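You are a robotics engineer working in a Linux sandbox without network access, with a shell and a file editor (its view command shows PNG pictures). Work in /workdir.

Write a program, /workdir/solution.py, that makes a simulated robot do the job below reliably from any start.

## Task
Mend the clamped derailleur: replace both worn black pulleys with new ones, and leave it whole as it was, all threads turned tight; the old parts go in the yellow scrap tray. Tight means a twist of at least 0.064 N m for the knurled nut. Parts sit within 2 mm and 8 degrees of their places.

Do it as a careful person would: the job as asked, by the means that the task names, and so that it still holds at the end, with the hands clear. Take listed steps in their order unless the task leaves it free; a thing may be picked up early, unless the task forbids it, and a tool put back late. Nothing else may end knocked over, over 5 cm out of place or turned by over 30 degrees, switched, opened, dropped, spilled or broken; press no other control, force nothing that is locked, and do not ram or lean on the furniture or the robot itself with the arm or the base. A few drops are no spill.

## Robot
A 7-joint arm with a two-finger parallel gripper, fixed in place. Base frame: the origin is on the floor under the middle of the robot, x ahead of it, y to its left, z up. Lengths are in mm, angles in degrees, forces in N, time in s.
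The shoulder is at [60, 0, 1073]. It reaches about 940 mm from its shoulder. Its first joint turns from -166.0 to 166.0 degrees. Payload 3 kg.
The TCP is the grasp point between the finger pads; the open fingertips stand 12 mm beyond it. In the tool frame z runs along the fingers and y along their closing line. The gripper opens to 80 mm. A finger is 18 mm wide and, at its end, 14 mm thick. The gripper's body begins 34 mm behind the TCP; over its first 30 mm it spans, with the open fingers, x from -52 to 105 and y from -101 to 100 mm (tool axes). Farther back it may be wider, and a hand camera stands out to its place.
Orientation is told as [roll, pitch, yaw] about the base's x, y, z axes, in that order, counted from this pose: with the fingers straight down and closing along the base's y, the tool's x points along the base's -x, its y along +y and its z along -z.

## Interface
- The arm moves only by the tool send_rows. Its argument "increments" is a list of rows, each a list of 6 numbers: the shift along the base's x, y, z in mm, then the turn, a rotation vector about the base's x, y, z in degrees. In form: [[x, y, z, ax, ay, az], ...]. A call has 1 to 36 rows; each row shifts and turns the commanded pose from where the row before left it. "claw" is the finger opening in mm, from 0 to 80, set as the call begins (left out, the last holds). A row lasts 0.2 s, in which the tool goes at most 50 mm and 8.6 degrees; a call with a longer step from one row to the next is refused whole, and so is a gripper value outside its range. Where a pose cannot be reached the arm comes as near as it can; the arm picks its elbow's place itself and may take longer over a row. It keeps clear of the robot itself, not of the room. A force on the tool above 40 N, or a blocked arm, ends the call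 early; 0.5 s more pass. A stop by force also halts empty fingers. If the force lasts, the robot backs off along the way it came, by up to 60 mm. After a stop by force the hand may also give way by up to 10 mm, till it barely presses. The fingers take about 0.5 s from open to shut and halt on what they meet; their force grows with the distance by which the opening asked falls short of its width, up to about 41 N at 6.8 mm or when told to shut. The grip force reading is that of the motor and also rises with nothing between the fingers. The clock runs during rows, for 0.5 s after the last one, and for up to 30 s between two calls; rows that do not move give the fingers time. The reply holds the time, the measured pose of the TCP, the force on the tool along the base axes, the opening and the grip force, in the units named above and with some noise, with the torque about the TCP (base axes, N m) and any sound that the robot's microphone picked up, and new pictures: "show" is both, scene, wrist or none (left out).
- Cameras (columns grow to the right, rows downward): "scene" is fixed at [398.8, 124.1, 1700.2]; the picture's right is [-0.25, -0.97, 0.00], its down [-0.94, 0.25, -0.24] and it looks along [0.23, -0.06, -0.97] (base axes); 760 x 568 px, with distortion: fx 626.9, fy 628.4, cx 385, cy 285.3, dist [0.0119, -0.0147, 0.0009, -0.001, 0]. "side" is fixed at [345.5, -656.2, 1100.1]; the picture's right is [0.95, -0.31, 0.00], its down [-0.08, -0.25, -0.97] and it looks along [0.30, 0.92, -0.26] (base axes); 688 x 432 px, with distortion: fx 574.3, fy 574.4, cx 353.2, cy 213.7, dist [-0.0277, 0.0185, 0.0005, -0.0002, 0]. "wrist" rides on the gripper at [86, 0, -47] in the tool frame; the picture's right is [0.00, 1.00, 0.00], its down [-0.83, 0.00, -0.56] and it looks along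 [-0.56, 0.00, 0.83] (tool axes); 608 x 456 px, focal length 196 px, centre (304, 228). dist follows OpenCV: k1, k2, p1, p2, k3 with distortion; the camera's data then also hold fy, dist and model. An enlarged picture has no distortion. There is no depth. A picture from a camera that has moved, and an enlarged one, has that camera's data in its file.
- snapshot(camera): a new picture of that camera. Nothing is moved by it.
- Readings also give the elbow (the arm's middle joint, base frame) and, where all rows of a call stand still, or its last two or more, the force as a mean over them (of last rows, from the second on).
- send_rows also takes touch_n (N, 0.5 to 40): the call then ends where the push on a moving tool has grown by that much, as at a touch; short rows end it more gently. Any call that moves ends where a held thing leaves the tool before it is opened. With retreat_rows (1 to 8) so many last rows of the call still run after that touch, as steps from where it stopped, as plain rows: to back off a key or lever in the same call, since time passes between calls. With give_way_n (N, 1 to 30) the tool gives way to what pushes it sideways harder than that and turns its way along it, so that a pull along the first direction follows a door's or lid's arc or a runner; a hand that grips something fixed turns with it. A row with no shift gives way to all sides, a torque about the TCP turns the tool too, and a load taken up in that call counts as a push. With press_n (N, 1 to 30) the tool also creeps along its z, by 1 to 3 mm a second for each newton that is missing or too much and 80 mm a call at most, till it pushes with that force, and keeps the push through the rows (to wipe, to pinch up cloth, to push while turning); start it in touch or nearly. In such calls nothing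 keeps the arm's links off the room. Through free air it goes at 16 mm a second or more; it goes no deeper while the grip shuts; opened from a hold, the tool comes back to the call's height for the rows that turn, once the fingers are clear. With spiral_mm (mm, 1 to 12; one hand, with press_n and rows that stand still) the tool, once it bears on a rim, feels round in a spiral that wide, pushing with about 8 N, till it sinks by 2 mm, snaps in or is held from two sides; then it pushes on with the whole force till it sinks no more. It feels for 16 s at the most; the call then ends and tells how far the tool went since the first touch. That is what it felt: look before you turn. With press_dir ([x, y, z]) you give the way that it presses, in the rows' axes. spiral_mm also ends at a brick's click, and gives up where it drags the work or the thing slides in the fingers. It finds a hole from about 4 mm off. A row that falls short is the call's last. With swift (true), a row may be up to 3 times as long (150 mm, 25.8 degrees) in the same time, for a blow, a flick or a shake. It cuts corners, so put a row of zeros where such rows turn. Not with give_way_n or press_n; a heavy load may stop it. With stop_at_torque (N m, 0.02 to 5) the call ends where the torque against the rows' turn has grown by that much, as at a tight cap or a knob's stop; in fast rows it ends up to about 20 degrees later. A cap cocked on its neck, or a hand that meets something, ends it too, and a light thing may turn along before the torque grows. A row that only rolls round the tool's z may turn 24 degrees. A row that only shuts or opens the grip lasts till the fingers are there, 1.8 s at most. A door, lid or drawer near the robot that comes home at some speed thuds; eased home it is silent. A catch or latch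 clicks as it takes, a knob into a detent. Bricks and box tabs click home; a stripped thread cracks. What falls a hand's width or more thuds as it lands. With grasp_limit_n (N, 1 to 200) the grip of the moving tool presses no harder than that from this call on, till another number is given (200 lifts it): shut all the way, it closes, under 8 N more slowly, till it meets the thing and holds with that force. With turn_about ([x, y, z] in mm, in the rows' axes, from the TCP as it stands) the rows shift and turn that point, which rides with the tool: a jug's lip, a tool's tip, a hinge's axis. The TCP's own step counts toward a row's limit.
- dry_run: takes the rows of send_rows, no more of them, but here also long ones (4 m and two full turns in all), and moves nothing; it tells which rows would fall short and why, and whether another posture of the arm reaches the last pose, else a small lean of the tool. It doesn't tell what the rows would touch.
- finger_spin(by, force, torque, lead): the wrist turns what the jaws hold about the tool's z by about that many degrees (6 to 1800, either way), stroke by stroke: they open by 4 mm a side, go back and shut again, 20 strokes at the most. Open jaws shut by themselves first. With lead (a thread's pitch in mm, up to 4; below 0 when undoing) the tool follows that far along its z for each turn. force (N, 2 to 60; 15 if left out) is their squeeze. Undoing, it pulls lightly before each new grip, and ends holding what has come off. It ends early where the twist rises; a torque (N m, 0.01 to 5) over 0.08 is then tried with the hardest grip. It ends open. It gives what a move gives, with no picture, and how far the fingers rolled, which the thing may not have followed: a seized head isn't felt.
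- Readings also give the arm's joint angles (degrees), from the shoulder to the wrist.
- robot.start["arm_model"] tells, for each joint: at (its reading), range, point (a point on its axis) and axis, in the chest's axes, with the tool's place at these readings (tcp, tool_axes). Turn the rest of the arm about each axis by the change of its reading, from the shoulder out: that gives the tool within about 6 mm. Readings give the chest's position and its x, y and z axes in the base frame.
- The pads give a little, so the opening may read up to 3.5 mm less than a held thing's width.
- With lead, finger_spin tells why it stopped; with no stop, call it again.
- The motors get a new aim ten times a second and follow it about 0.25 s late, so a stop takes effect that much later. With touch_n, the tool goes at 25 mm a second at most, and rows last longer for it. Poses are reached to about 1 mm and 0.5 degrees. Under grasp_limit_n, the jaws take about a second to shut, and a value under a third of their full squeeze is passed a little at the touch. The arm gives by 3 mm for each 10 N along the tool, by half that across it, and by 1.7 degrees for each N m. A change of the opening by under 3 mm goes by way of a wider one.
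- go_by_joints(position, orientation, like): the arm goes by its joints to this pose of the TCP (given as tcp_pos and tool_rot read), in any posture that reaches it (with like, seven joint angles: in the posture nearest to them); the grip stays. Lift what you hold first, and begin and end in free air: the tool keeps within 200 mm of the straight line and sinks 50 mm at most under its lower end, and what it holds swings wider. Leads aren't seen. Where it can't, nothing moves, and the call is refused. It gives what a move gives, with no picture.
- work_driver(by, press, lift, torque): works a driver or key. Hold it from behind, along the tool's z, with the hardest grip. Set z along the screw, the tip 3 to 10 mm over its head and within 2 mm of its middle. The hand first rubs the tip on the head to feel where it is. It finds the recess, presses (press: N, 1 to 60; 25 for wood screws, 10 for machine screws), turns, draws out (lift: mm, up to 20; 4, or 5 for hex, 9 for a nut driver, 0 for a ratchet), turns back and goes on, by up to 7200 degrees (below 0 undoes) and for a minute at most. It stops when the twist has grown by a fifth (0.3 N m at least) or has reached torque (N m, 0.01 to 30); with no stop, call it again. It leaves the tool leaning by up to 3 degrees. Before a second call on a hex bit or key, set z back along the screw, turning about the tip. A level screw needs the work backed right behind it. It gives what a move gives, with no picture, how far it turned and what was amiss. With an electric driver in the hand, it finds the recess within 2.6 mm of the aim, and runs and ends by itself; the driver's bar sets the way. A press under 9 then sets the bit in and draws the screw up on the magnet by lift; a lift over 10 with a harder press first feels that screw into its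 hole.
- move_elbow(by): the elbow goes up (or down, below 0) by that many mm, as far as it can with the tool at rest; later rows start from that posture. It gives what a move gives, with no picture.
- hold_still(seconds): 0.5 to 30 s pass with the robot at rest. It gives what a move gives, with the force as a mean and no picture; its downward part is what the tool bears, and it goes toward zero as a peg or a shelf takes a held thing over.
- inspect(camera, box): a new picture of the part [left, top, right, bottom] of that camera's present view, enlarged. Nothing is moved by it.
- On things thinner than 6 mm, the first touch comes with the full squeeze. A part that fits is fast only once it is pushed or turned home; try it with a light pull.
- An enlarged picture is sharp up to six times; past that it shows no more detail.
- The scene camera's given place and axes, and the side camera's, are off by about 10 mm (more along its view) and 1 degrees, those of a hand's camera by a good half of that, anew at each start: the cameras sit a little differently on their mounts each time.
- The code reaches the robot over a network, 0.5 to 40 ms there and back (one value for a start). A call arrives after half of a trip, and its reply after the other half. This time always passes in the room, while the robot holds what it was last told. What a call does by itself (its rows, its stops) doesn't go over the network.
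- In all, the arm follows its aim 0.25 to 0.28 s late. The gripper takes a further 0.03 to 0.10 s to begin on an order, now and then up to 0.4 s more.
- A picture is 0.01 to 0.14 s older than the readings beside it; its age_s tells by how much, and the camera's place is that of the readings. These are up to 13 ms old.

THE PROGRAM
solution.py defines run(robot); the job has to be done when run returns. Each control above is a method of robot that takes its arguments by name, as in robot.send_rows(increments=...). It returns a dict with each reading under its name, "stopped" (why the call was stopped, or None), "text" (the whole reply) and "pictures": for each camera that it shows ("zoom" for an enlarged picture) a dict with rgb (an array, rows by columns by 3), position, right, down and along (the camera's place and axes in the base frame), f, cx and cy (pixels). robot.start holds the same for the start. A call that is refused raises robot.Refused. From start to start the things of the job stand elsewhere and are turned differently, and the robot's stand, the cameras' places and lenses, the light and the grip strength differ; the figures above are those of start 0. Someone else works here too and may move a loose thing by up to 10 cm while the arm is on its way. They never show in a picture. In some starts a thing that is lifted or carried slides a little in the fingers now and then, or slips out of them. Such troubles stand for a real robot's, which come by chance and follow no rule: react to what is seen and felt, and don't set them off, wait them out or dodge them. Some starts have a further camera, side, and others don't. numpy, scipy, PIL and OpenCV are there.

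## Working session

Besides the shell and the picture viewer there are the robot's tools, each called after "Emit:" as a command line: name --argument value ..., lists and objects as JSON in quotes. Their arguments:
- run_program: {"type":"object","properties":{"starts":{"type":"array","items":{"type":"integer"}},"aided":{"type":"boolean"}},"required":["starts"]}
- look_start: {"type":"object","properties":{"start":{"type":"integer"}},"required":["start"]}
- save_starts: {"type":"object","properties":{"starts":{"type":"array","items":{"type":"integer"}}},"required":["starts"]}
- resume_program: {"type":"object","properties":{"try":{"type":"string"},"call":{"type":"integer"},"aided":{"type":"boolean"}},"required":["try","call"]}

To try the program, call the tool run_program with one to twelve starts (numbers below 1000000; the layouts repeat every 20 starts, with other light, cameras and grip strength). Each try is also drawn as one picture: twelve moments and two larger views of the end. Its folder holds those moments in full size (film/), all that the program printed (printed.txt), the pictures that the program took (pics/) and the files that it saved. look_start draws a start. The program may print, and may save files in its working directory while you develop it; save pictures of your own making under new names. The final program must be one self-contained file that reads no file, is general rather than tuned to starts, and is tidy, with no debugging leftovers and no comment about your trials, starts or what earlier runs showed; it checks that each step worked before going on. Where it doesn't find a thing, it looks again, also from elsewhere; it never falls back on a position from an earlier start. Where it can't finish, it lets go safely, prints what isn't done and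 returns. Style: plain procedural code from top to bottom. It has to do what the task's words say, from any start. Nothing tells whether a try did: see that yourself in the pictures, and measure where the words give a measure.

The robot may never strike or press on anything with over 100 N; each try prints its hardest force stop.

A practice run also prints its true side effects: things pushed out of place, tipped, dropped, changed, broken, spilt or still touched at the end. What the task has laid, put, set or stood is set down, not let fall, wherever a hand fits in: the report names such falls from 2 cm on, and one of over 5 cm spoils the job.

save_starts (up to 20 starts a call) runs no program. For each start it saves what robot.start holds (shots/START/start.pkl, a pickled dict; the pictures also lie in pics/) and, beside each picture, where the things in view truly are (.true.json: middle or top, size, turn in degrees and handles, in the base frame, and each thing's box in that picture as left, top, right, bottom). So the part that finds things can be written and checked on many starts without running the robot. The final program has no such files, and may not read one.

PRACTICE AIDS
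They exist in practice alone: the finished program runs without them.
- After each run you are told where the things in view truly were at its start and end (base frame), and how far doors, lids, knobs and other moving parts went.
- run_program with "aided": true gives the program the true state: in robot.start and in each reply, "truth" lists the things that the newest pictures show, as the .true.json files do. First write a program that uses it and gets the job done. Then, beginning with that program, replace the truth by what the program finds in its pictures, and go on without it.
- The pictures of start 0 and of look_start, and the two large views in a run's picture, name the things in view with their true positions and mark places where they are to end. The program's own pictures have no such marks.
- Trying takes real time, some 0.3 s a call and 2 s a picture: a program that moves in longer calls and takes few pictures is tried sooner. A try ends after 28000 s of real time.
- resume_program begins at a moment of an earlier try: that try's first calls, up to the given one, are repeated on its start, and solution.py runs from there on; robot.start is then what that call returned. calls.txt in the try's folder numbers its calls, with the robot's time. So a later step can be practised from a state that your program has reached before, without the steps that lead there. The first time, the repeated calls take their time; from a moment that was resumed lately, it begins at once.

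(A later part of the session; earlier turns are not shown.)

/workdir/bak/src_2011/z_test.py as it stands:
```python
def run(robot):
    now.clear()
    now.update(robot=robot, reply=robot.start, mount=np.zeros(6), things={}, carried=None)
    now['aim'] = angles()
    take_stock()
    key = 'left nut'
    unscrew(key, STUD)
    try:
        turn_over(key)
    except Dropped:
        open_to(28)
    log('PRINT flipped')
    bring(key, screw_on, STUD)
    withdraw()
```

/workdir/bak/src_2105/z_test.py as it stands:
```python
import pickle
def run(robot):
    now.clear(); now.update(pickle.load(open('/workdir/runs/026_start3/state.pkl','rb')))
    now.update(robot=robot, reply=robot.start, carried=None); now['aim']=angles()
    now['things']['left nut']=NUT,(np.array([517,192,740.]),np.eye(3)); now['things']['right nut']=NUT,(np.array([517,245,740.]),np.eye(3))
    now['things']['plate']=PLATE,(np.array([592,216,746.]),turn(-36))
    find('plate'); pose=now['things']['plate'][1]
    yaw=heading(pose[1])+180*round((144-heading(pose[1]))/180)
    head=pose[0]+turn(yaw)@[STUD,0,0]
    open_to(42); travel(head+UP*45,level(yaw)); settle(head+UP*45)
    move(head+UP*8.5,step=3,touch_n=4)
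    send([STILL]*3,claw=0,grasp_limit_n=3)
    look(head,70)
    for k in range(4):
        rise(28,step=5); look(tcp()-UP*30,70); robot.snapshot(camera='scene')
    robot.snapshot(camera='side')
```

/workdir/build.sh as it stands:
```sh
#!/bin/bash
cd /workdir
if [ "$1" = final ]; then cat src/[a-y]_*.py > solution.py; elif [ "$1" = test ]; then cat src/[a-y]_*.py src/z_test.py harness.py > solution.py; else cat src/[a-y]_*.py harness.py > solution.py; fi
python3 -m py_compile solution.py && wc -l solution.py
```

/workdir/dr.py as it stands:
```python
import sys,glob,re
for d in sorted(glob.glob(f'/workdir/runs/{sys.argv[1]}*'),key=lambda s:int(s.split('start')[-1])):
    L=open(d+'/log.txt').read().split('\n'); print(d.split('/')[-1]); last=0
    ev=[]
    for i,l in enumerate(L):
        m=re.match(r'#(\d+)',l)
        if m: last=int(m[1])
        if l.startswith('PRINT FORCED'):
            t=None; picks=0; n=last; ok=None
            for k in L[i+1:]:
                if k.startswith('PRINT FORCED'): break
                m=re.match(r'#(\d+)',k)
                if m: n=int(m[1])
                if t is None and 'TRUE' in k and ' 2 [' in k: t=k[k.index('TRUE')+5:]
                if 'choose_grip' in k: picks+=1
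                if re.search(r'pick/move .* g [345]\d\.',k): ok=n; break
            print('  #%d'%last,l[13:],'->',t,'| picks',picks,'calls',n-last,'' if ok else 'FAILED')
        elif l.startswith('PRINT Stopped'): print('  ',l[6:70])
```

```bash
cd /workdir && python3 dr.py 040 | grep -E "start|FAILED|picks [3-9]|picks [0-9][0-9]|tilt 1[5-8][0-9] " | cut -c1-150; grep -c leant runs/040_*/log.txt | tr '\n' ' '; for s in 5 15 16; do echo; echo == $s; n=$(grep -n "FORCED" runs/040_start$s/log.txt | tail -1 | cut -d: -f1); tail -n +$n runs/040_start$s/log.txt | grep -E "choose_grip|bring/pick [0-9]|stopped|free_spot|slip_on  *plate|sits" | head -14 | cut -c1-140; done
```

```text
040_start2
  #479 plate at [-192.0, -189.0, 91.0] tilt 18.0 -> [425.0, -38.0, 744.0] yaw -85.0 tilt 0 | picks 7 calls 187 
040_start3
  #253 plate at [-23.0, -1.0, 91.0] tilt 9.0 -> None | picks 3 calls 74 
040_start4
  #270 left old at [7.0, 70.0, 162.0] tilt 18.0 -> [480.0, -309.0, 744.0] yaw 132.0 tilt 180 | picks 2 calls 42 
040_start5
  #420 left new at [-8.0, 13.0, 93.0] tilt 0.0 -> [605.0, 193.0, 744.0] yaw -48.0 tilt 180 | picks 1 calls 24 
  #528 plate at [-16.0, -4.0, 93.0] tilt 0.0 -> [583.0, 178.0, 744.0] yaw -76.0 tilt 180 | picks 29 calls 496 FAILED
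040_start8
  #166 right nut at [-150.0, 51.0, 75.0] tilt 0.0 -> [585.0, 254.0, 745.0] yaw -3.0 tilt 180 | picks 1 calls 18 
  #295 right old at [47.0, 122.0, 131.0] tilt 0.0 -> None | picks 5 calls 84 
  #509 plate at [-2.0, -2.0, 91.0] tilt 9.0 -> None | picks 5 calls 126 
040_start11
  #279 left old at [-0.0, 35.0, 119.0] tilt 18.0 -> [600.0, 248.0, 744.0] yaw -25.0 tilt 180 | picks 1 calls 29 
  #346 right old at [11.0, 42.0, 161.0] tilt 9.0 -> [793.0, 246.0, 744.0] yaw 178.0 tilt 180 | picks 1 calls 40 
  #420 left new at [-17.0, -19.0, 92.0] tilt 0.0 -> [585.0, 224.0, 744.0] yaw 162.0 tilt 180 | picks 1 calls 25 
  #482 right new at [-6.0, -63.0, 93.0] tilt 9.0 -> [661.0, 172.0, 751.0] yaw 112.0 tilt 180 | picks 1 calls 29 
  #603 plate at [-14.0, -1.0, 90.0] tilt 0.0 -> [581.0, 256.0, 744.0] yaw -43.0 tilt 180 | picks 5 calls 145 
040_start12
  #199 plate at [-144.0, -2.0, 91.0] tilt 18.0 -> [482.0, 403.0, 750.0] yaw -49.0 tilt 25 | picks 3 calls 63 
  #361 right old at [-47.0, 106.0, 148.0] tilt 18.0 -> [572.0, 509.0, 752.0] yaw -102.0 tilt 8 | picks 6 calls 98 
040_start13
  #98 left nut at [-30.0, 28.0, 92.0] tilt 18.0 -> [580.0, 206.0, 747.0] yaw -22.0 tilt 90 | picks 7 calls 107 
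040_start15
  #311 left old at [-2.0, 35.0, 103.0] tilt 18.0 -> [528.0, -281.0, 746.0] yaw -112.0 tilt 8 | picks 3 calls 52 
  #399 right old at [5.0, 6.0, 160.0] tilt 0.0 -> [468.0, -263.0, 747.0] yaw -105.0 tilt 167 | picks 29 calls 463 
  #1006 plate at [-13.0, -0.0, 92.0] tilt 18.0 -> [496.0, -295.0, 747.0] yaw -108.0 tilt 170 | picks 29 calls 463 FAILED
040_start16
  #100 left nut at [-58.0, 21.0, 93.0] tilt 18.0 -> [309.0, 628.0, 745.0] yaw 139.0 tilt 180 | picks 2 calls 45 
  #278 plate at [-64.0, -2.0, 93.0] tilt 9.0 -> [254.0, 517.0, 744.0] yaw 20.0 tilt 180 | picks 6 calls 135 
  #448 left old at [-0.0, 35.0, 162.0] tilt 18.0 -> [321.0, 707.0, 773.0] yaw 103.0 tilt 178 | picks 1 calls 29 
  #519 right old at [-20.0, 6.0, 165.0] tilt 18.0 -> [335.0, 574.0, 744.0] yaw -93.0 tilt 180 | picks 1 calls 29 
  #663 plate at [-27.0, -1.0, 92.0] tilt 0.0 -> [321.0, 586.0, 744.0] yaw 23.0 tilt 179 | picks 3 calls 75 
  #786 left nut at [-3.0, 34.0, 94.0] tilt 9.0 -> [294.0, 651.0, 745.0] yaw -133.0 tilt 0 | picks 29 calls 469 FAILED
040_start18
  #96 left nut at [-41.0, 20.0, 92.0] tilt 18.0 -> [563.0, 347.0, 752.0] yaw 157.0 tilt 89 | picks 16 calls 227 
  #438 right nut at [-94.0, -91.0, 91.0] tilt 18.0 -> [640.0, 241.0, 745.0] yaw 59.0 tilt 180 | picks 1 calls 30 
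  #561 left old at [-48.0, 27.0, 164.0] tilt 18.0 -> [612.0, 317.0, 751.0] yaw -98.0 tilt 2 | picks 3 calls 50 
  #645 right old at [-84.0, 23.0, 136.0] tilt 0.0 -> [634.0, 318.0, 753.0] yaw -129.0 tilt 4 | picks 3 calls 49 
  #786 right new at [-4.0, -53.0, 93.0] tilt 9.0 -> [714.0, 137.0, 754.0] yaw 3.0 tilt 180 | picks 1 calls 27 
  #951 left nut at [-136.0, -16.0, 92.0] tilt 18.0 -> [588.0, 240.0, 745.0] yaw -36.0 tilt 180 | picks 1 calls 31 
040_start19
  #227 plate at [-33.0, -0.0, 90.0] tilt 18.0 -> [253.0, 574.0, 744.0] yaw 17.0 tilt 180 | picks 3 calls 76 
runs/040_start11/log.txt:0 runs/040_start12/log.txt:0 runs/040_start13/log.txt:0 runs/040_start15/log.txt:0 runs/040_start16/log.txt:0 runs/040_start18/log.txt:0 runs/040_start19/log.txt:0 runs/040_start2/log.txt:0 runs/040_start3/log.txt:0 runs/040_start4/log.txt:0 runs/040_start5/log.txt:0 runs/040_start8/log.txt:0 
== 5
    choose_grip [104.38, 0.0, -0.0] [0.0, 0.0, 15.4] 26.8
#555 bring/bring/pick 745.4 582.4 177.9 760.9 r 0.0 0.0 103.9 F 0.31 -0.11 0.14 Mz 0.0 w 0.1 g 31.8 j2 34/-48 | 0.0 0.0 0.0
    choose_grip [-75.69, 0.0, -0.0] [-8.9, 34.88, 7.5] 43.5
#570 bring/pick/move 764.0 574.2 213.1 764.3 r 0.4 0.3 -75.8 F -1.6 0.4 1.4 Mz 0.02 w 43.9 g 0.0 j2 34/30 stopped in row 7: touch | 0.32 -0.
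    choose_grip [14.35, 0.0, -0.0] [0.0, 0.0, 15.4] 40.6
#584 bring/pick/move 779.6 582.2 176.8 760.3 r 0.0 0.2 14.6 F -0.3 0.2 -0.2 Mz 0.01 w 41.2 g 0.0 j2 33/-4 stopped in row 8: touch | -0.01 0.
#586 bring/bring/pick 781.3 582.5 176.5 760.4 r 0.0 0.2 14.1 F 0.1 0.04 -0.16 Mz -0.01 w 0.2 g 24.0 j2 33/-4 | 0.0 0.0 0.0
    choose_grip [-75.57, 0.0, -0.0] [-8.97, 34.86, 7.5] 35.5
#601 bring/pick/move 797.7 573.4 213.2 761.6 r 1.2 0.1 -76.2 F -1.7 0.7 2.5 Mz -0.01 w 35.9 g 0.0 j2 34/32 stopped in row 8: touch | -0.19 0
    choose_grip [-75.71, 0.0, -0.0] [0.0, 0.0, 15.4] 18.8
#622 bring/bring/pick 816.9 582.5 178.1 761.3 r 0.1 -0.1 -75.5 F 0.23 0.01 0.11 Mz -0.02 w 0.0 g 31.9 j2 34/33 | 0.0 0.0 0.0
    choose_grip [-75.72, 0.0, -0.0] [-8.88, 34.89, 7.5] 43.5
#636 bring/pick/move 830.6 574.3 213.7 764.9 r 0.2 -0.1 -75.6 F -1.3 -0.7 1.0 Mz -0.03 w 44.1 g 0.0 j2 34/32 stopped in row 7: touch | -0.29
    choose_grip [14.36, 0.0, -0.0] [0.0, 0.0, 15.4] 32.6

== 15
    choose_grip [72.61, -1.39, 6.89] [1.65, -0.91, 15.28] 26.8
#1029 bring/pick/move 1226.4 499.7 -296.0 774.5 r 6.8 -1.5 72.6 F 0.1 -0.5 -0.3 Mz -0.01 w 27.1 g 0.0 j2 30/-18 stopped in row 8: touch | -3
    choose_grip [72.32, -0.86, 7.48] [1.84, -0.83, 15.27] 18.8
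#1042 bring/pick/move 1238.5 499.1 -296.1 775.2 r 7.3 -1.0 72.2 F 0.6 -0.2 -0.8 Mz 0.02 w 19.1 g 0.0 j2 30/-16 stopped in row 7: the force o
    choose_grip [-17.67, 7.42, 0.99] [1.82, -0.86, 15.27] 40.6
#1055 bring/pick/move 1253.2 498.0 -296.9 766.8 r 0.9 7.4 -18.1 F -1.9 1.2 0.6 Mz -0.05 w 40.8 g 0.1 j2 32/24 stopped in row 8: touch | -4.0
#1057 bring/bring/pick 1254.8 499.2 -297.8 767.7 r 0.8 7.3 -17.3 F -0.58 0.6 0.17 Mz 0.03 w 0.1 g 26.8 j2 32/25 | 0.0 0.0 0.0
    choose_grip [-107.55, 0.98, -8.42] [11.86, 33.87, 8.04] 43.5
#1070 bring/pick/move 1270.5 509.0 -261.8 764.5 r -8.0 1.2 -107.8 F 0.0 1.2 1.5 Mz 0.1 w 44.1 g 0.1 j2 33/59 stopped in row 8: touch | -4.23
    choose_grip [-17.72, 7.58, 0.47] [1.9, -0.74, 15.26] 32.6
#1089 bring/bring/pick 1290.0 498.7 -295.7 764.9 r 0.2 7.7 -17.3 F -0.18 0.11 -0.36 Mz 0.01 w 0.0 g 33.7 j2 32/29 | 0.0 0.0 0.0
    choose_grip [-107.52, 1.09, -8.6] [11.86, 33.85, 8.1] 35.5
#1105 bring/pick/move 1307.7 509.8 -261.6 764.7 r -8.4 0.8 -108.0 F 0.2 0.0 0.7 Mz 0.0 w 36.1 g 0.0 j2 33/64 stopped in row 8: touch | -4.35
    choose_grip [-107.7, 0.6, -7.54] [1.88, -0.77, 15.27] 26.8

== 16
    choose_grip [135.13, 0.0, -0.0] [0.0, 0.0, 13.7] 20.0
#810 bring/pick/move 1088.6 294.0 651.9 784.5 r 0.1 0.0 134.9 F -0.6 -1.5 0.7 Mz -0.01 w 20.1 g 0.0 j2 49/-43 stopped in row 2: touch | 0.03
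    choose_grip [106.44, 0.0, -0.0] [0.0, 0.0, 13.7] 20.0
#825 bring/pick/move 1102.7 295.2 652.6 779.8 r 0.2 0.0 106.6 F -0.9 0.0 0.5 Mz 0.02 w 20.1 g 0.1 j2 49/-30 stopped in row 3: touch | -0.29 
    choose_grip [96.56, 0.0, -0.0] [0.34, -2.98, 13.7] 20.0
#841 bring/pick/move 1116.7 293.9 649.3 778.6 r -0.1 0.3 96.9 F -0.3 -0.6 2.4 Mz 0.02 w 20.1 g 0.2 j2 48/-27 stopped in row 4: touch | 0.16 
    choose_grip [66.68, 0.0, -0.0] [0.0, 0.0, 13.7] 28.0
#856 bring/pick/move 1130.9 293.7 649.3 779.7 r -0.1 0.0 66.9 F -0.1 -0.1 1.0 Mz 0.01 w 27.8 g 0.0 j2 48/-15 stopped in row 4: touch | -0.33
    choose_grip [18.13, 0.0, -0.0] [0.0, 0.0, 13.7] 28.0
#873 bring/pick/move 1146.3 293.5 652.1 780.6 r 0.1 -0.1 18.2 F 0.0 -0.8 0.4 Mz 0.02 w 28.1 g 0.1 j2 48/8 stopped in row 3: touch | 0.5 -0.2
    choose_grip [-39.97, 0.0, -0.0] [2.3, -1.93, 13.7] 20.0
    choose_grip [-19.03, -3.53, -4.54] [-0.44, 1.3, 13.63] 28.0
    choose_grip [43.15, 0.0, -0.0] [0.0, 0.0, 13.7] 28.0
#934 bring/pick/move 1216.0 292.6 651.5 779.6 r 0.1 0.1 43.0 F 0.0 -0.5 1.7 Mz 0.02 w 28.1 g 0.1 j2 48/-11 stopped in row 4: touch | 0.36 -0
```

```bash
cd /workdir && cp -r src bak/src_2240 && ./build.sh; cat ok.py | head -30
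```

```text
1293 solution.py
import sys,glob,re,json
for d in sorted(glob.glob(f'/workdir/runs/{sys.argv[1]}*')):
    print(d.split('/')[-1], open(d+'/printed.txt').read().strip().replace('\n',' | ')[:300])
```

Emit:
run_program --starts '[52,53,54,55,56,57,58,59,60,61,62,63]'

```text
start 52: the program ran to its end; ended at 856 s after 596 calls; force stops 0; side effects: none; picture: runs/041_start52/film.png
truly, at the start (base frame, mm): cage plate middle [618.0, 395.0, 795.0], turned -90.0 degrees; new red pulley middle [579.0, 283.0, 762.0], turned -84.0 degrees; new red pulley middle [588.0, 208.0, 762.0], turned -84.0 degrees; knurled nut middle [618.0, 431.0, 798.0], turned -90.0 degrees; knurled nut middle [618.0, 359.0, 798.0], turned -90.0 degrees; worn black pulley middle [618.0, 431.0, 787.0], turned -90.0 degrees; worn black pulley middle [618.0, 359.0, 787.0], turned -90.0 degrees; yellow scrap tray top [571.0, 498.0, 747.0], turned 98.0 degrees; shiny fourteen-tooth sprocket middle [558.0, 110.0, 777.0], turned -90.0 degrees; sprocket spacer middle [557.0, -12.0, 767.0], turned -90.0 degrees; shiny eighteen-tooth sprocket middle [606.0, 110.0, 785.0], turned -90.0 degrees; shiny twenty-five-tooth sprocket middle [655.0, 110.0, 799.0], turned -90.0 degrees; sprocket spacer middle [621.0, -12.0, 767.0], turned -90.0 degrees; lockring middle [553.0, -100.0, 747.0], turned -90.0 degrees; shiny twenty-two-tooth sprocket middle [702.0, 110.0, 793.0], turned -90.0 degrees; slotted block middle [653.0, 110.0, 751.0], turned -90.0 degrees
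truly, at the end (base frame, mm): cage plate middle [618.0, 395.0, 795.0], turned -90.0 degrees; new red pulley middle [618.0, 431.0, 787.0], turned -61.0 degrees; new red pulley middle [618.0, 359.0, 787.0], turned 79.0 degrees; knurled nut middle [618.0, 431.0, 798.0], turned -99.0 degrees; knurled nut middle [618.0, 359.0, 798.0], turned -4.0 degrees; worn black pulley middle [601.0, 503.0, 751.0], turned -36.0 degrees; worn black pulley middle [549.0, 486.0, 752.0], turned -83.0 degrees; yellow scrap tray top [572.0, 496.0, 747.0], turned 97.0 degrees; yellow scrap tray middle [572.0, 497.0, 756.0], turned 97.0 degrees; peg board middle [633.0, 251.0, 751.0], turned -84.0 degrees; leaflet middle [916.0, 380.0, 873.0], turned -94.0 degrees; shiny fourteen-tooth sprocket middle [558.0, 110.0, 777.0], turned -90.0 degrees; shiny eighteen-tooth sprocket middle [606.0, 110.0, 785.0], turned -90.0 degrees; shiny twenty-five-tooth sprocket middle [655.0, 110.0, 799.0], turned -90.0 degrees; shiny twenty-two-tooth sprocket middle [702.0, 110.0, 793.0], turned -90.0 degrees; slotted block middle [653.0, 110.0, 751.0], turned -90.0 degrees
Done: new pulleys fitted, both nuts tight, worn pulleys in the tray.

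start 53: the program ran to its end; ended at 813 s after 553 calls; force stops 0; side effects: none; picture: runs/041_start53/film.png
truly, at the start (base frame, mm): cage plate middle [618.0, 295.0, 795.0], turned -90.0 degrees; new red pulley middle [620.0, 190.0, 762.0], turned -89.0 degrees; new red pulley middle [621.0, 114.0, 762.0], turned -89.0 degrees; knurled nut middle [618.0, 331.0, 798.0], turned -90.0 degrees; knurled nut middle [618.0, 259.0, 798.0], turned -90.0 degrees; worn black pulley middle [618.0, 331.0, 787.0], turned -90.0 degrees; worn black pulley middle [618.0, 259.0, 787.0], turned -90.0 degrees; yellow scrap tray top [658.0, 450.0, 744.0], turned -90.0 degrees
truly, at the end (base frame, mm): cage plate middle [618.0, 295.0, 795.0], turned -90.0 degrees; new red pulley middle [618.0, 332.0, 787.0], turned -49.0 degrees; new red pulley middle [618.0, 260.0, 787.0], turned 81.0 degrees; knurled nut middle [618.0, 331.0, 798.0], turned 7.0 degrees; knurled nut middle [618.0, 259.0, 798.0], turned 9.0 degrees; worn black pulley middle [684.0, 441.0, 748.0], turned -89.0 degrees; worn black pulley middle [638.0, 442.0, 749.0], turned -97.0 degrees; yellow scrap tray top [658.0, 450.0, 744.0], turned -90.0 degrees; yellow scrap tray middle [658.0, 450.0, 753.0], turned -90.0 degrees; leaflet middle [906.0, 294.0, 873.0], turned -93.0 degrees; peg board middle [670.0, 153.0, 751.0], turned -89.0 degrees; shiny twenty-five-tooth sprocket middle [655.0, 10.0, 799.0], turned -90.0 degrees; shiny eighteen-tooth sprocket middle [606.0, 10.0, 785.0], turned -90.0 degrees; shiny twenty-two-tooth sprocket middle [702.0, 10.0, 793.0], turned -90.0 degrees; shiny fourteen-tooth sprocket middle [558.0, 10.0, 777.0], turned -90.0 degrees; shiny thirty-two-tooth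 sprocket middle [751.0, 10.0, 813.0], turned -90.0 degrees
Done: new pulleys fitted, both nuts tight, worn pulleys in the tray.

start 54: the program ran to its end; ended at 817 s after 576 calls; force stops 0; side effects: none; picture: runs/041_start54/film.png
truly, at the start (base frame, mm): cage plate middle [618.0, 195.0, 795.0], turned -90.0 degrees; new red pulley middle [547.0, 96.0, 762.0], turned -100.0 degrees; new red pulley middle [534.0, 21.0, 762.0], turned -100.0 degrees; knurled nut middle [618.0, 231.0, 798.0], turned -90.0 degrees; knurled nut middle [618.0, 159.0, 798.0], turned -90.0 degrees; worn black pulley middle [618.0, 231.0, 787.0], turned -90.0 degrees; worn black pulley middle [618.0, 159.0, 787.0], turned -90.0 degrees; yellow scrap tray top [658.0, 350.0, 744.0], turned -90.0 degrees
truly, at the end (base frame, mm): cage plate middle [618.0, 195.0, 795.0], turned -90.0 degrees; new red pulley middle [618.0, 231.0, 787.0], turned -65.0 degrees; new red pulley middle [618.0, 159.0, 787.0], turned -164.0 degrees; knurled nut middle [618.0, 231.0, 798.0], turned 6.0 degrees; knurled nut middle [618.0, 159.0, 798.0], turned 4.0 degrees; worn black pulley middle [683.0, 342.0, 748.0], turned -90.0 degrees; worn black pulley middle [646.0, 340.0, 749.0], turned -90.0 degrees; yellow scrap tray top [663.0, 350.0, 744.0], turned -90.0 degrees; yellow scrap tray middle [663.0, 350.0, 753.0], turned -90.0 degrees; peg board middle [590.0, 50.0, 751.0], turned -100.0 degrees; leaflet middle [888.0, 125.0, 873.0], turned -91.0 degrees; shiny twenty-five-tooth sprocket middle [655.0, -90.0, 799.0], turned -90.0 degrees; shiny eighteen-tooth sprocket middle [606.0, -90.0, 785.0], turned -90.0 degrees; shiny twenty-two-tooth sprocket middle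 [702.0, -90.0, 793.0], turned -90.0 degrees; shiny fourteen-tooth sprocket middle [558.0, -90.0, 777.0], turned -90.0 degrees; shiny thirty-two-tooth sprocket middle [751.0, -90.0, 813.0], turned -90.0 degrees
Done: new pulleys fitted, both nuts tight, worn pulleys in the tray.

start 55: the program ran to its end; ended at 836 s after 587 calls; force stops 0; side effects: none; picture: runs/041_start55/film.png
truly, at the start (base frame, mm): cage plate middle [540.0, -334.0, 795.0], turned -135.0 degrees; new red pulley middle [349.0, -290.0, 762.0], turned -100.0 degrees; new red pulley middle [336.0, -365.0, 762.0], turned -100.0 degrees; knurled nut middle [565.0, -309.0, 798.0], turned -135.0 degrees; knurled nut middle [514.0, -360.0, 798.0], turned -135.0 degrees; worn black pulley middle [565.0, -309.0, 787.0], turned -135.0 degrees; worn black pulley middle [514.0, -360.0, 787.0], turned -135.0 degrees; yellow scrap tray top [677.0, -253.0, 744.0], turned -135.0 degrees; shiny fourteen-tooth sprocket middle [295.0, -493.0, 777.0], turned -135.0 degrees; shiny eighteen-tooth sprocket middle [330.0, -528.0, 785.0], turned -135.0 degrees; shiny twenty-five-tooth sprocket middle [364.0, -562.0, 799.0], turned -135.0 degrees; peg board middle [391.0, -336.0, 751.0], turned -100.0 degrees; shiny twenty-two-tooth sprocket middle [398.0, -596.0, 793.0], turned -135.0 degrees; slotted block middle [363.0, -561.0, 751.0], turned -135.0 degrees; sprocket spacer middle [209.0, -579.0, 767.0], turned -135.0 degrees; shiny thirty-two-tooth sprocket middle [432.0, -630.0, 813.0], turned -135.0 degrees
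truly, at the end (base frame, mm): cage plate middle [540.0, -334.0, 795.0], turned -135.0 degrees; new red pulley middle [514.0, -360.0, 787.0], turned -12.0 degrees; new red pulley middle [565.0, -309.0, 787.0], turned -175.0 degrees; knurled nut middle [565.0, -309.0, 798.0], turned -36.0 degrees; knurled nut middle [514.0, -360.0, 798.0], turned -26.0 degrees; worn black pulley middle [658.0, -234.0, 748.0], turned 98.0 degrees; worn black pulley middle [690.0, -279.0, 748.0], turned -105.0 degrees; yellow scrap tray top [680.0, -258.0, 744.0], turned -133.0 degrees; yellow scrap tray middle [680.0, -258.0, 753.0], turned -133.0 degrees; leaflet middle [705.0, -559.0, 873.0], turned -130.0 degrees; peg board middle [391.0, -336.0, 751.0], turned -100.0 degrees; shiny twenty-five-tooth sprocket middle [364.0, -562.0, 799.0], turned -135.0 degrees; shiny twenty-two-tooth sprocket middle [398.0, -596.0, 793.0], turned -135.0 degrees; shiny thirty-two-tooth sprocket middle [432.0, -630.0, 813.0], turned -135.0 degrees; shiny eighteen-tooth sprocket middle [330.0, -528.0, 785.0], turned -135.0 degrees
Done: new pulleys fitted, both nuts tight, worn pulleys in the tray.

start 56: the program ran to its end; ended at 845 s after 586 calls; force stops 0; side effects: none; picture: runs/041_start56/film.png
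truly, at the start (base frame, mm): cage plate middle [370.0, 646.0, 795.0], turned -45.0 degrees; new red pulley middle [422.0, 558.0, 762.0], turned -49.0 degrees; new red pulley middle [472.0, 500.0, 762.0], turned -49.0 degrees; knurled nut middle [344.0, 671.0, 798.0], turned -45.0 degrees; knurled nut middle [395.0, 620.0, 798.0], turned -45.0 degrees; worn black pulley middle [344.0, 671.0, 787.0], turned -45.0 degrees; worn black pulley middle [395.0, 620.0, 787.0], turned -45.0 degrees; yellow scrap tray top [272.0, 734.0, 747.0], turned 30.0 degrees; yellow scrap tray middle [272.0, 734.0, 756.0], turned 30.0 degrees
truly, at the end (base frame, mm): cage plate middle [370.0, 645.0, 795.0], turned -45.0 degrees; new red pulley middle [344.0, 671.0, 787.0], turned -20.0 degrees; new red pulley middle [396.0, 620.0, 787.0], turned -86.0 degrees; knurled nut middle [344.0, 671.0, 798.0], turned 136.0 degrees; knurled nut middle [395.0, 620.0, 798.0], turned 123.0 degrees; worn black pulley middle [278.0, 700.0, 754.0], turned -177.0 degrees; worn black pulley middle [261.0, 722.0, 753.0], turned 19.0 degrees; yellow scrap tray top [270.0, 726.0, 747.0], turned 34.0 degrees; yellow scrap tray middle [270.0, 726.0, 756.0], turned 34.0 degrees; peg board middle [485.0, 562.0, 751.0], turned -49.0 degrees; leaflet middle [623.0, 818.0, 873.0], turned -49.0 degrees; shiny twenty-five-tooth sprocket middle [597.0, 470.0, 799.0], turned -45.0 degrees; shiny eighteen-tooth sprocket middle [563.0, 436.0, 785.0], turned -45.0 degrees; shiny fourteen-tooth sprocket middle [529.0, 402.0, 777.0], turned -45.0 degrees; shiny twenty-two-tooth sprocket middle [631.0, 504.0, 793.0], turned -45.0 degrees; slotted block middle [596.0, 469.0, 751.0], turned -45.0 degrees
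Done: new pulleys fitted, both nuts tight, worn pulleys in the tray.

start 57: the program ran to its end; ended at 847 s after 574 calls; force stops 0; side effects: none; picture: runs/041_start57/film.png
truly, at the start (base frame, mm): cage plate middle [668.0, 245.0, 795.0], turned -90.0 degrees; new red pulley middle [623.0, 148.0, 762.0], turned -95.0 degrees; new red pulley middle [616.0, 72.0, 762.0], turned -95.0 degrees; knurled nut middle [668.0, 281.0, 798.0], turned -90.0 degrees; knurled nut middle [668.0, 209.0, 798.0], turned -90.0 degrees; worn black pulley middle [668.0, 281.0, 787.0], turned -90.0 degrees; worn black pulley middle [668.0, 209.0, 787.0], turned -90.0 degrees; yellow scrap tray top [708.0, 400.0, 744.0], turned -90.0 degrees
truly, at the end (base frame, mm): cage plate middle [668.0, 245.0, 795.0], turned -90.0 degrees; new red pulley middle [668.0, 282.0, 787.0], turned -98.0 degrees; new red pulley middle [668.0, 209.0, 787.0], turned -98.0 degrees; knurled nut middle [668.0, 281.0, 798.0], turned 11.0 degrees; knurled nut middle [668.0, 209.0, 798.0], turned 11.0 degrees; worn black pulley middle [679.0, 393.0, 748.0], turned -120.0 degrees; worn black pulley middle [717.0, 394.0, 749.0], turned -90.0 degrees; yellow scrap tray top [703.0, 402.0, 744.0], turned -90.0 degrees; yellow scrap tray middle [703.0, 402.0, 753.0], turned -90.0 degrees; peg board middle [670.0, 106.0, 751.0], turned -96.0 degrees; leaflet middle [954.0, 184.0, 873.0], turned -86.0 degrees; shiny twenty-five-tooth sprocket middle [705.0, -40.0, 799.0], turned -90.0 degrees; shiny eighteen-tooth sprocket middle [656.0, -40.0, 785.0], turned -90.0 degrees; shiny twenty-two-tooth sprocket middle [752.0, -40.0, 793.0], turned -90.0 degrees; shiny thirty-two-tooth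 sprocket middle [801.0, -40.0, 813.0], turned -90.0 degrees; shiny fourteen-tooth sprocket middle [608.0, -40.0, 777.0], turned -90.0 degrees
Done: new pulleys fitted, both nuts tight, worn pulleys in the tray.

start 58: the program ran to its end; ended at 825 s after 574 calls; force stops 0; side effects: none; picture: runs/041_start58/film.png
truly, at the start (base frame, mm): cage plate middle [718.0, 295.0, 795.0], turned -90.0 degrees; new red pulley middle [679.0, 191.0, 762.0], turned -90.0 degrees; new red pulley middle [680.0, 115.0, 762.0], turned -90.0 degrees; knurled nut middle [718.0, 331.0, 798.0], turned -90.0 degrees; knurled nut middle [718.0, 259.0, 798.0], turned -90.0 degrees; worn black pulley middle [718.0, 331.0, 787.0], turned -90.0 degrees; worn black pulley middle [718.0, 259.0, 787.0], turned -90.0 degrees; yellow scrap tray top [610.0, 310.0, 747.0], turned 54.0 degrees; sprocket spacer middle [657.0, -112.0, 767.0], turned -90.0 degrees
truly, at the end (base frame, mm): cage plate middle [718.0, 295.0, 795.0], turned -90.0 degrees; new red pulley middle [718.0, 331.0, 787.0], turned -50.0 degrees; new red pulley middle [718.0, 259.0, 787.0], turned -114.0 degrees; knurled nut middle [718.0, 331.0, 798.0], turned 7.0 degrees; knurled nut middle [718.0, 259.0, 798.0], turned -49.0 degrees; worn black pulley middle [589.0, 326.0, 750.0], turned -84.0 degrees; worn black pulley middle [629.0, 295.0, 752.0], turned -172.0 degrees; yellow scrap tray top [611.0, 309.0, 747.0], turned 53.0 degrees; yellow scrap tray middle [610.0, 309.0, 756.0], turned 53.0 degrees; peg board middle [729.0, 154.0, 751.0], turned -90.0 degrees; shiny fourteen-tooth sprocket middle [658.0, 10.0, 777.0], turned -90.0 degrees; shiny eighteen-tooth sprocket middle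 [706.0, 10.0, 785.0], turned -90.0 degrees; shiny twenty-five-tooth sprocket middle [755.0, 10.0, 799.0], turned -90.0 degrees; slotted block middle [753.0, 10.0, 751.0], turned -90.0 degrees; shiny twenty-two-tooth sprocket middle [802.0, 10.0, 793.0], turned -90.0 degrees; shiny thirty-two-tooth sprocket middle [851.0, 10.0, 813.0], turned -90.0 degrees
Done: new pulleys fitted, both nuts tight, worn pulleys in the tray.

start 59: the program ran to its end; ended at 865 s after 593 calls; force stops 0; side effects: none; picture: runs/041_start59/film.png
truly, at the start (base frame, mm): cage plate middle [299.0, 646.0, 795.0], turned -45.0 degrees; new red pulley middle [334.0, 528.0, 762.0], turned -45.0 degrees; new red pulley middle [388.0, 474.0, 762.0], turned -45.0 degrees; knurled nut middle [274.0, 671.0, 798.0], turned -45.0 degrees; knurled nut middle [325.0, 620.0, 798.0], turned -45.0 degrees; worn black pulley middle [274.0, 671.0, 787.0], turned -45.0 degrees; worn black pulley middle [325.0, 620.0, 787.0], turned -45.0 degrees; yellow scrap tray top [223.0, 755.0, 747.0], turned -91.0 degrees
truly, at the end (base frame, mm): cage plate middle [299.0, 645.0, 795.0], turned -45.0 degrees; new red pulley middle [273.0, 671.0, 787.0], turned -21.0 degrees; new red pulley middle [325.0, 620.0, 787.0], turned -86.0 degrees; knurled nut middle [274.0, 671.0, 798.0], turned 133.0 degrees; knurled nut middle [325.0, 620.0, 798.0], turned 77.0 degrees; worn black pulley middle [259.0, 756.0, 752.0], turned 139.0 degrees; worn black pulley middle [199.0, 747.0, 751.0], turned 96.0 degrees; yellow scrap tray top [223.0, 754.0, 747.0], turned -91.0 degrees; yellow scrap tray middle [223.0, 755.0, 756.0], turned -91.0 degrees; peg board middle [396.0, 537.0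, 751.0], turned -45.0 degrees; leaflet middle [511.0, 859.0, 873.0], turned -41.0 degrees; shiny twenty-five-tooth sprocket middle [527.0, 470.0, 799.0], turned -45.0 degrees; shiny eighteen-tooth sprocket middle [492.0, 436.0, 785.0], turned -45.0 degrees; shiny fourteen-tooth sprocket middle [458.0, 402.0, 777.0], turned -45.0 degrees; shiny twenty-two-tooth sprocket middle [560.0, 504.0, 793.0], turned -45.0 degrees; shiny thirty-two-tooth sprocket middle [595.0, 538.0, 813.0], turned -45.0 degrees
The cage plate slipped out of the fingers; looking for it.
Done: new pulleys fitted, both nuts tight, worn pulleys in the tray.

start 60: the program ran to its end; ended at 825 s after 572 calls; force stops 0; side effects: none; picture: runs/041_start60/film.png
truly, at the start (base frame, mm): cage plate middle [668.0, 95.0, 795.0], turned -90.0 degrees; new red pulley middle [536.0, -18.0, 762.0], turned -89.0 degrees; new red pulley middle [537.0, -94.0, 762.0], turned -89.0 degrees; knurled nut middle [668.0, 131.0, 798.0], turned -90.0 degrees; knurled nut middle [668.0, 59.0, 798.0], turned -90.0 degrees; worn black pulley middle [668.0, 131.0, 787.0], turned -90.0 degrees; worn black pulley middle [668.0, 59.0, 787.0], turned -90.0 degrees; yellow scrap tray top [639.0, 225.0, 747.0], turned -5.0 degrees; peg board middle [586.0, -55.0, 751.0], turned -89.0 degrees; yellow scrap tray middle [639.0, 226.0, 756.0], turned -5.0 degrees; shiny fourteen-tooth sprocket middle [608.0, -190.0, 777.0], turned -90.0 degrees; shiny eighteen-tooth sprocket middle [656.0, -190.0, 785.0], turned -90.0 degrees; shiny twenty-five-tooth sprocket middle [705.0, -190.0, 799.0], turned -90.0 degrees; shiny twenty-two-tooth sprocket middle [752.0, -190.0, 793.0], turned -90.0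 degrees; slotted block middle [703.0, -190.0, 751.0], turned -90.0 degrees; shiny thirty-two-tooth sprocket middle [801.0, -190.0, 813.0], turned -90.0 degrees
truly, at the end (base frame, mm): cage plate middle [668.0, 95.0, 795.0], turned -90.0 degrees; new red pulley middle [668.0, 131.0, 787.0], turned -130.0 degrees; new red pulley middle [668.0, 59.0, 787.0], turned 0.0 degrees; knurled nut middle [668.0, 131.0, 798.0], turned 7.0 degrees; knurled nut middle [668.0, 59.0, 798.0], turned 8.0 degrees; worn black pulley middle [640.0, 200.0, 754.0], turned 132.0 degrees; worn black pulley middle [639.0, 229.0, 753.0], turned -51.0 degrees; yellow scrap tray top [639.0, 224.0, 747.0], turned -5.0 degrees; yellow scrap tray middle [639.0, 225.0, 756.0], turned -5.0 degrees; peg board middle [586.0, -56.0, 751.0], turned -89.0 degrees; leaflet middle [946.0, 47.0, 873.0], turned -91.0 degrees; shiny eighteen-tooth sprocket middle [656.0, -190.0, 785.0], turned -90.0 degrees; shiny twenty-five-tooth sprocket middle [705.0, -190.0, 799.0], turned -90.0 degrees; shiny fourteen-tooth sprocket middle [608.0, -190.0, 777.0], turned -90.0 degrees; shiny twenty-two-tooth sprocket middle [752.0, -190.0, 793.0], turned -90.0 degrees
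Done: new pulleys fitted, both nuts tight, worn pulleys in the tray.

start 61: the program ran to its end; ended at 871 s after 604 calls; force stops 0; side effects: none; picture: runs/041_start61/film.png
truly, at the start (base frame, mm): cage plate middle [618.0, 195.0, 795.0], turned -90.0 degrees; new red pulley middle [545.0, 92.0, 762.0], turned -91.0 degrees; new red pulley middle [543.0, 16.0, 762.0], turned -91.0 degrees; knurled nut middle [618.0, 231.0, 798.0], turned -90.0 degrees; knurled nut middle [618.0, 159.0, 798.0], turned -90.0 degrees; worn black pulley middle [618.0, 231.0, 787.0], turned -90.0 degrees; worn black pulley middle [618.0, 159.0, 787.0], turned -90.0 degrees; yellow scrap tray top [658.0, 350.0, 744.0], turned -90.0 degrees; peg board middle [594.0, 53.0, 751.0], turned -91.0 degrees; yellow scrap tray middle [658.0, 350.0, 753.0], turned -90.0 degrees
truly, at the end (base frame, mm): cage plate middle [618.0, 195.0, 795.0], turned -90.0 degrees; new red pulley middle [618.0, 231.0, 787.0], turned -66.0 degrees; new red pulley middle [618.0, 159.0, 787.0], turned -131.0 degrees; knurled nut middle [618.0, 231.0, 798.0], turned 7.0 degrees; knurled nut middle [618.0, 159.0, 798.0], turned -13.0 degrees; worn black pulley middle [681.0, 340.0, 748.0], turned -91.0 degrees; worn black pulley middle [642.0, 342.0, 749.0], turned -90.0 degrees; yellow scrap tray top [662.0, 351.0, 744.0], turned -90.0 degrees; yellow scrap tray middle [662.0, 351.0, 753.0], turned -90.0 degrees; peg board middle [593.0, 53.0, 751.0], turned -91.0 degrees; leaflet middle [912.0, 171.0, 873.0], turned -92.0 degrees; shiny twenty-five-tooth sprocket middle [655.0, -90.0, 799.0], turned -90.0 degrees; shiny eighteen-tooth sprocket middle [606.0, -90.0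, 785.0], turned -90.0 degrees; shiny twenty-two-tooth sprocket middle [702.0, -90.0, 793.0], turned -90.0 degrees; shiny fourteen-tooth sprocket middle [558.0, -90.0, 777.0], turned -90.0 degrees; shiny thirty-two-tooth sprocket middle [751.0, -90.0, 813.0], turned -90.0 degrees
Done: new pulleys fitted, both nuts tight, worn pulleys in the tray.

start 62: the program ran to its end; ended at 851 s after 599 calls; force stops 0; side effects: none; picture: runs/041_start62/film.png
truly, at the start (base frame, mm): cage plate middle [618.0, 145.0, 795.0], turned -90.0 degrees; new red pulley middle [557.0, 38.0, 762.0], turned -89.0 degrees; new red pulley middle [557.0, -37.0, 762.0], turned -89.0 degrees; knurled nut middle [618.0, 181.0, 798.0], turned -90.0 degrees; knurled nut middle [618.0, 109.0, 798.0], turned -90.0 degrees; worn black pulley middle [618.0, 181.0, 787.0], turned -90.0 degrees; worn black pulley middle [618.0, 109.0, 787.0], turned -90.0 degrees; yellow scrap tray top [523.0, 165.0, 747.0], turned 126.0 degrees; yellow scrap tray middle [522.0, 165.0, 756.0], turned 126.0 degrees
truly, at the end (base frame, mm): cage plate middle [618.0, 145.0, 795.0], turned -90.0 degrees; new red pulley middle [618.0, 181.0, 787.0], turned -49.0 degrees; new red pulley middle [618.0, 109.0, 787.0], turned -131.0 degrees; knurled nut middle [618.0, 181.0, 798.0], turned 23.0 degrees; knurled nut middle [618.0, 109.0, 798.0], turned -30.0 degrees; worn black pulley middle [501.0, 149.0, 751.0], turned 171.0 degrees; worn black pulley middle [541.0, 180.0, 752.0], turned -8.0 degrees; yellow scrap tray top [523.0, 166.0, 747.0], turned 127.0 degrees; yellow scrap tray middle [522.0, 166.0, 756.0], turned 127.0 degrees; peg board middle [607.0, 1.0, 751.0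], turned -89.0 degrees; shiny fourteen-tooth sprocket middle [558.0, -140.0, 777.0], turned -90.0 degrees; shiny eighteen-tooth sprocket middle [606.0, -140.0, 785.0], turned -90.0 degrees; shiny twenty-five-tooth sprocket middle [655.0, -140.0, 799.0], turned -90.0 degrees; shiny twenty-two-tooth sprocket middle [702.0, -140.0, 793.0], turned -90.0 degrees; slotted block middle [653.0, -140.0, 751.0], turned -90.0 degrees; leaflet middle [922.0, 91.0, 873.0], turned -90.0 degrees
Done: new pulleys fitted, both nuts tight, worn pulleys in the tray.

start 63: the program ran to its end; ended at 810 s after 562 calls; force stops 0; side effects: none; picture: runs/041_start63/film.png
truly, at the start (base frame, mm): cage plate middle [668.0, 195.0, 795.0], turned -90.0 degrees; new red pulley middle [554.0, 91.0, 762.0], turned -95.0 degrees; new red pulley middle [548.0, 16.0, 762.0], turned -95.0 degrees; knurled nut middle [668.0, 231.0, 798.0], turned -90.0 degrees; knurled nut middle [668.0, 159.0, 798.0], turned -90.0 degrees; worn black pulley middle [668.0, 231.0, 787.0], turned -90.0 degrees; worn black pulley middle [668.0, 159.0, 787.0], turned -90.0 degrees; yellow scrap tray top [708.0, 350.0, 744.0], turned -90.0 degrees; shiny fourteen-tooth sprocket middle [608.0, -90.0, 777.0], turned -90.0 degrees; sprocket spacer middle [607.0, -212.0, 767.0], turned -90.0 degrees; shiny eighteen-tooth sprocket middle [656.0, -90.0, 785.0], turned -90.0 degrees; shiny twenty-five-tooth sprocket middle [705.0, -90.0, 799.0], turned -90.0 degrees; sprocket spacer middle [671.0, -212.0, 767.0], turned -90.0 degrees; lockring middle [603.0, -300.0, 747.0], turned -90.0 degrees; slotted block middle [703.0, -90.0, 751.0], turned -90.0 degrees; peg board middle [703.0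, -212.0, 754.0], turned -90.0 degrees
truly, at the end (base frame, mm): cage plate middle [668.0, 195.0, 795.0], turned -90.0 degrees; new red pulley middle [668.0, 159.0, 787.0], turned -180.0 degrees; new red pulley middle [668.0, 231.0, 787.0], turned -99.0 degrees; knurled nut middle [668.0, 231.0, 798.0], turned 8.0 degrees; knurled nut middle [668.0, 159.0, 798.0], turned 6.0 degrees; worn black pulley middle [729.0, 340.0, 748.0], turned -98.0 degrees; worn black pulley middle [693.0, 341.0, 749.0], turned -90.0 degrees; yellow scrap tray top [712.0, 350.0, 744.0], turned -90.0 degrees; yellow scrap tray middle [712.0, 350.0, 753.0], turned -90.0 degrees; peg board middle [601.0, 49.0, 751.0], turned -95.0 degrees; leaflet middle [974.0, 112.0, 873.0], turned -91.0 degrees; shiny twenty-five-tooth sprocket middle [705.0, -90.0, 799.0], turned -90.0 degrees; shiny eighteen-tooth sprocket middle [656.0, -90.0, 785.0], turned -90.0 degrees; shiny twenty-two-tooth sprocket middle [752.0, -90.0, 793.0], turned -90.0 degrees; shiny fourteen-tooth sprocket middle [608.0, -90.0, 777.0], turned -90.0 degrees; shiny thirty-two-tooth sprocket middle [801.0, -90.0, 813.0], turned -90.0 degrees
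Done: new pulleys fitted, both nuts tight, worn pulleys in the tray.
```

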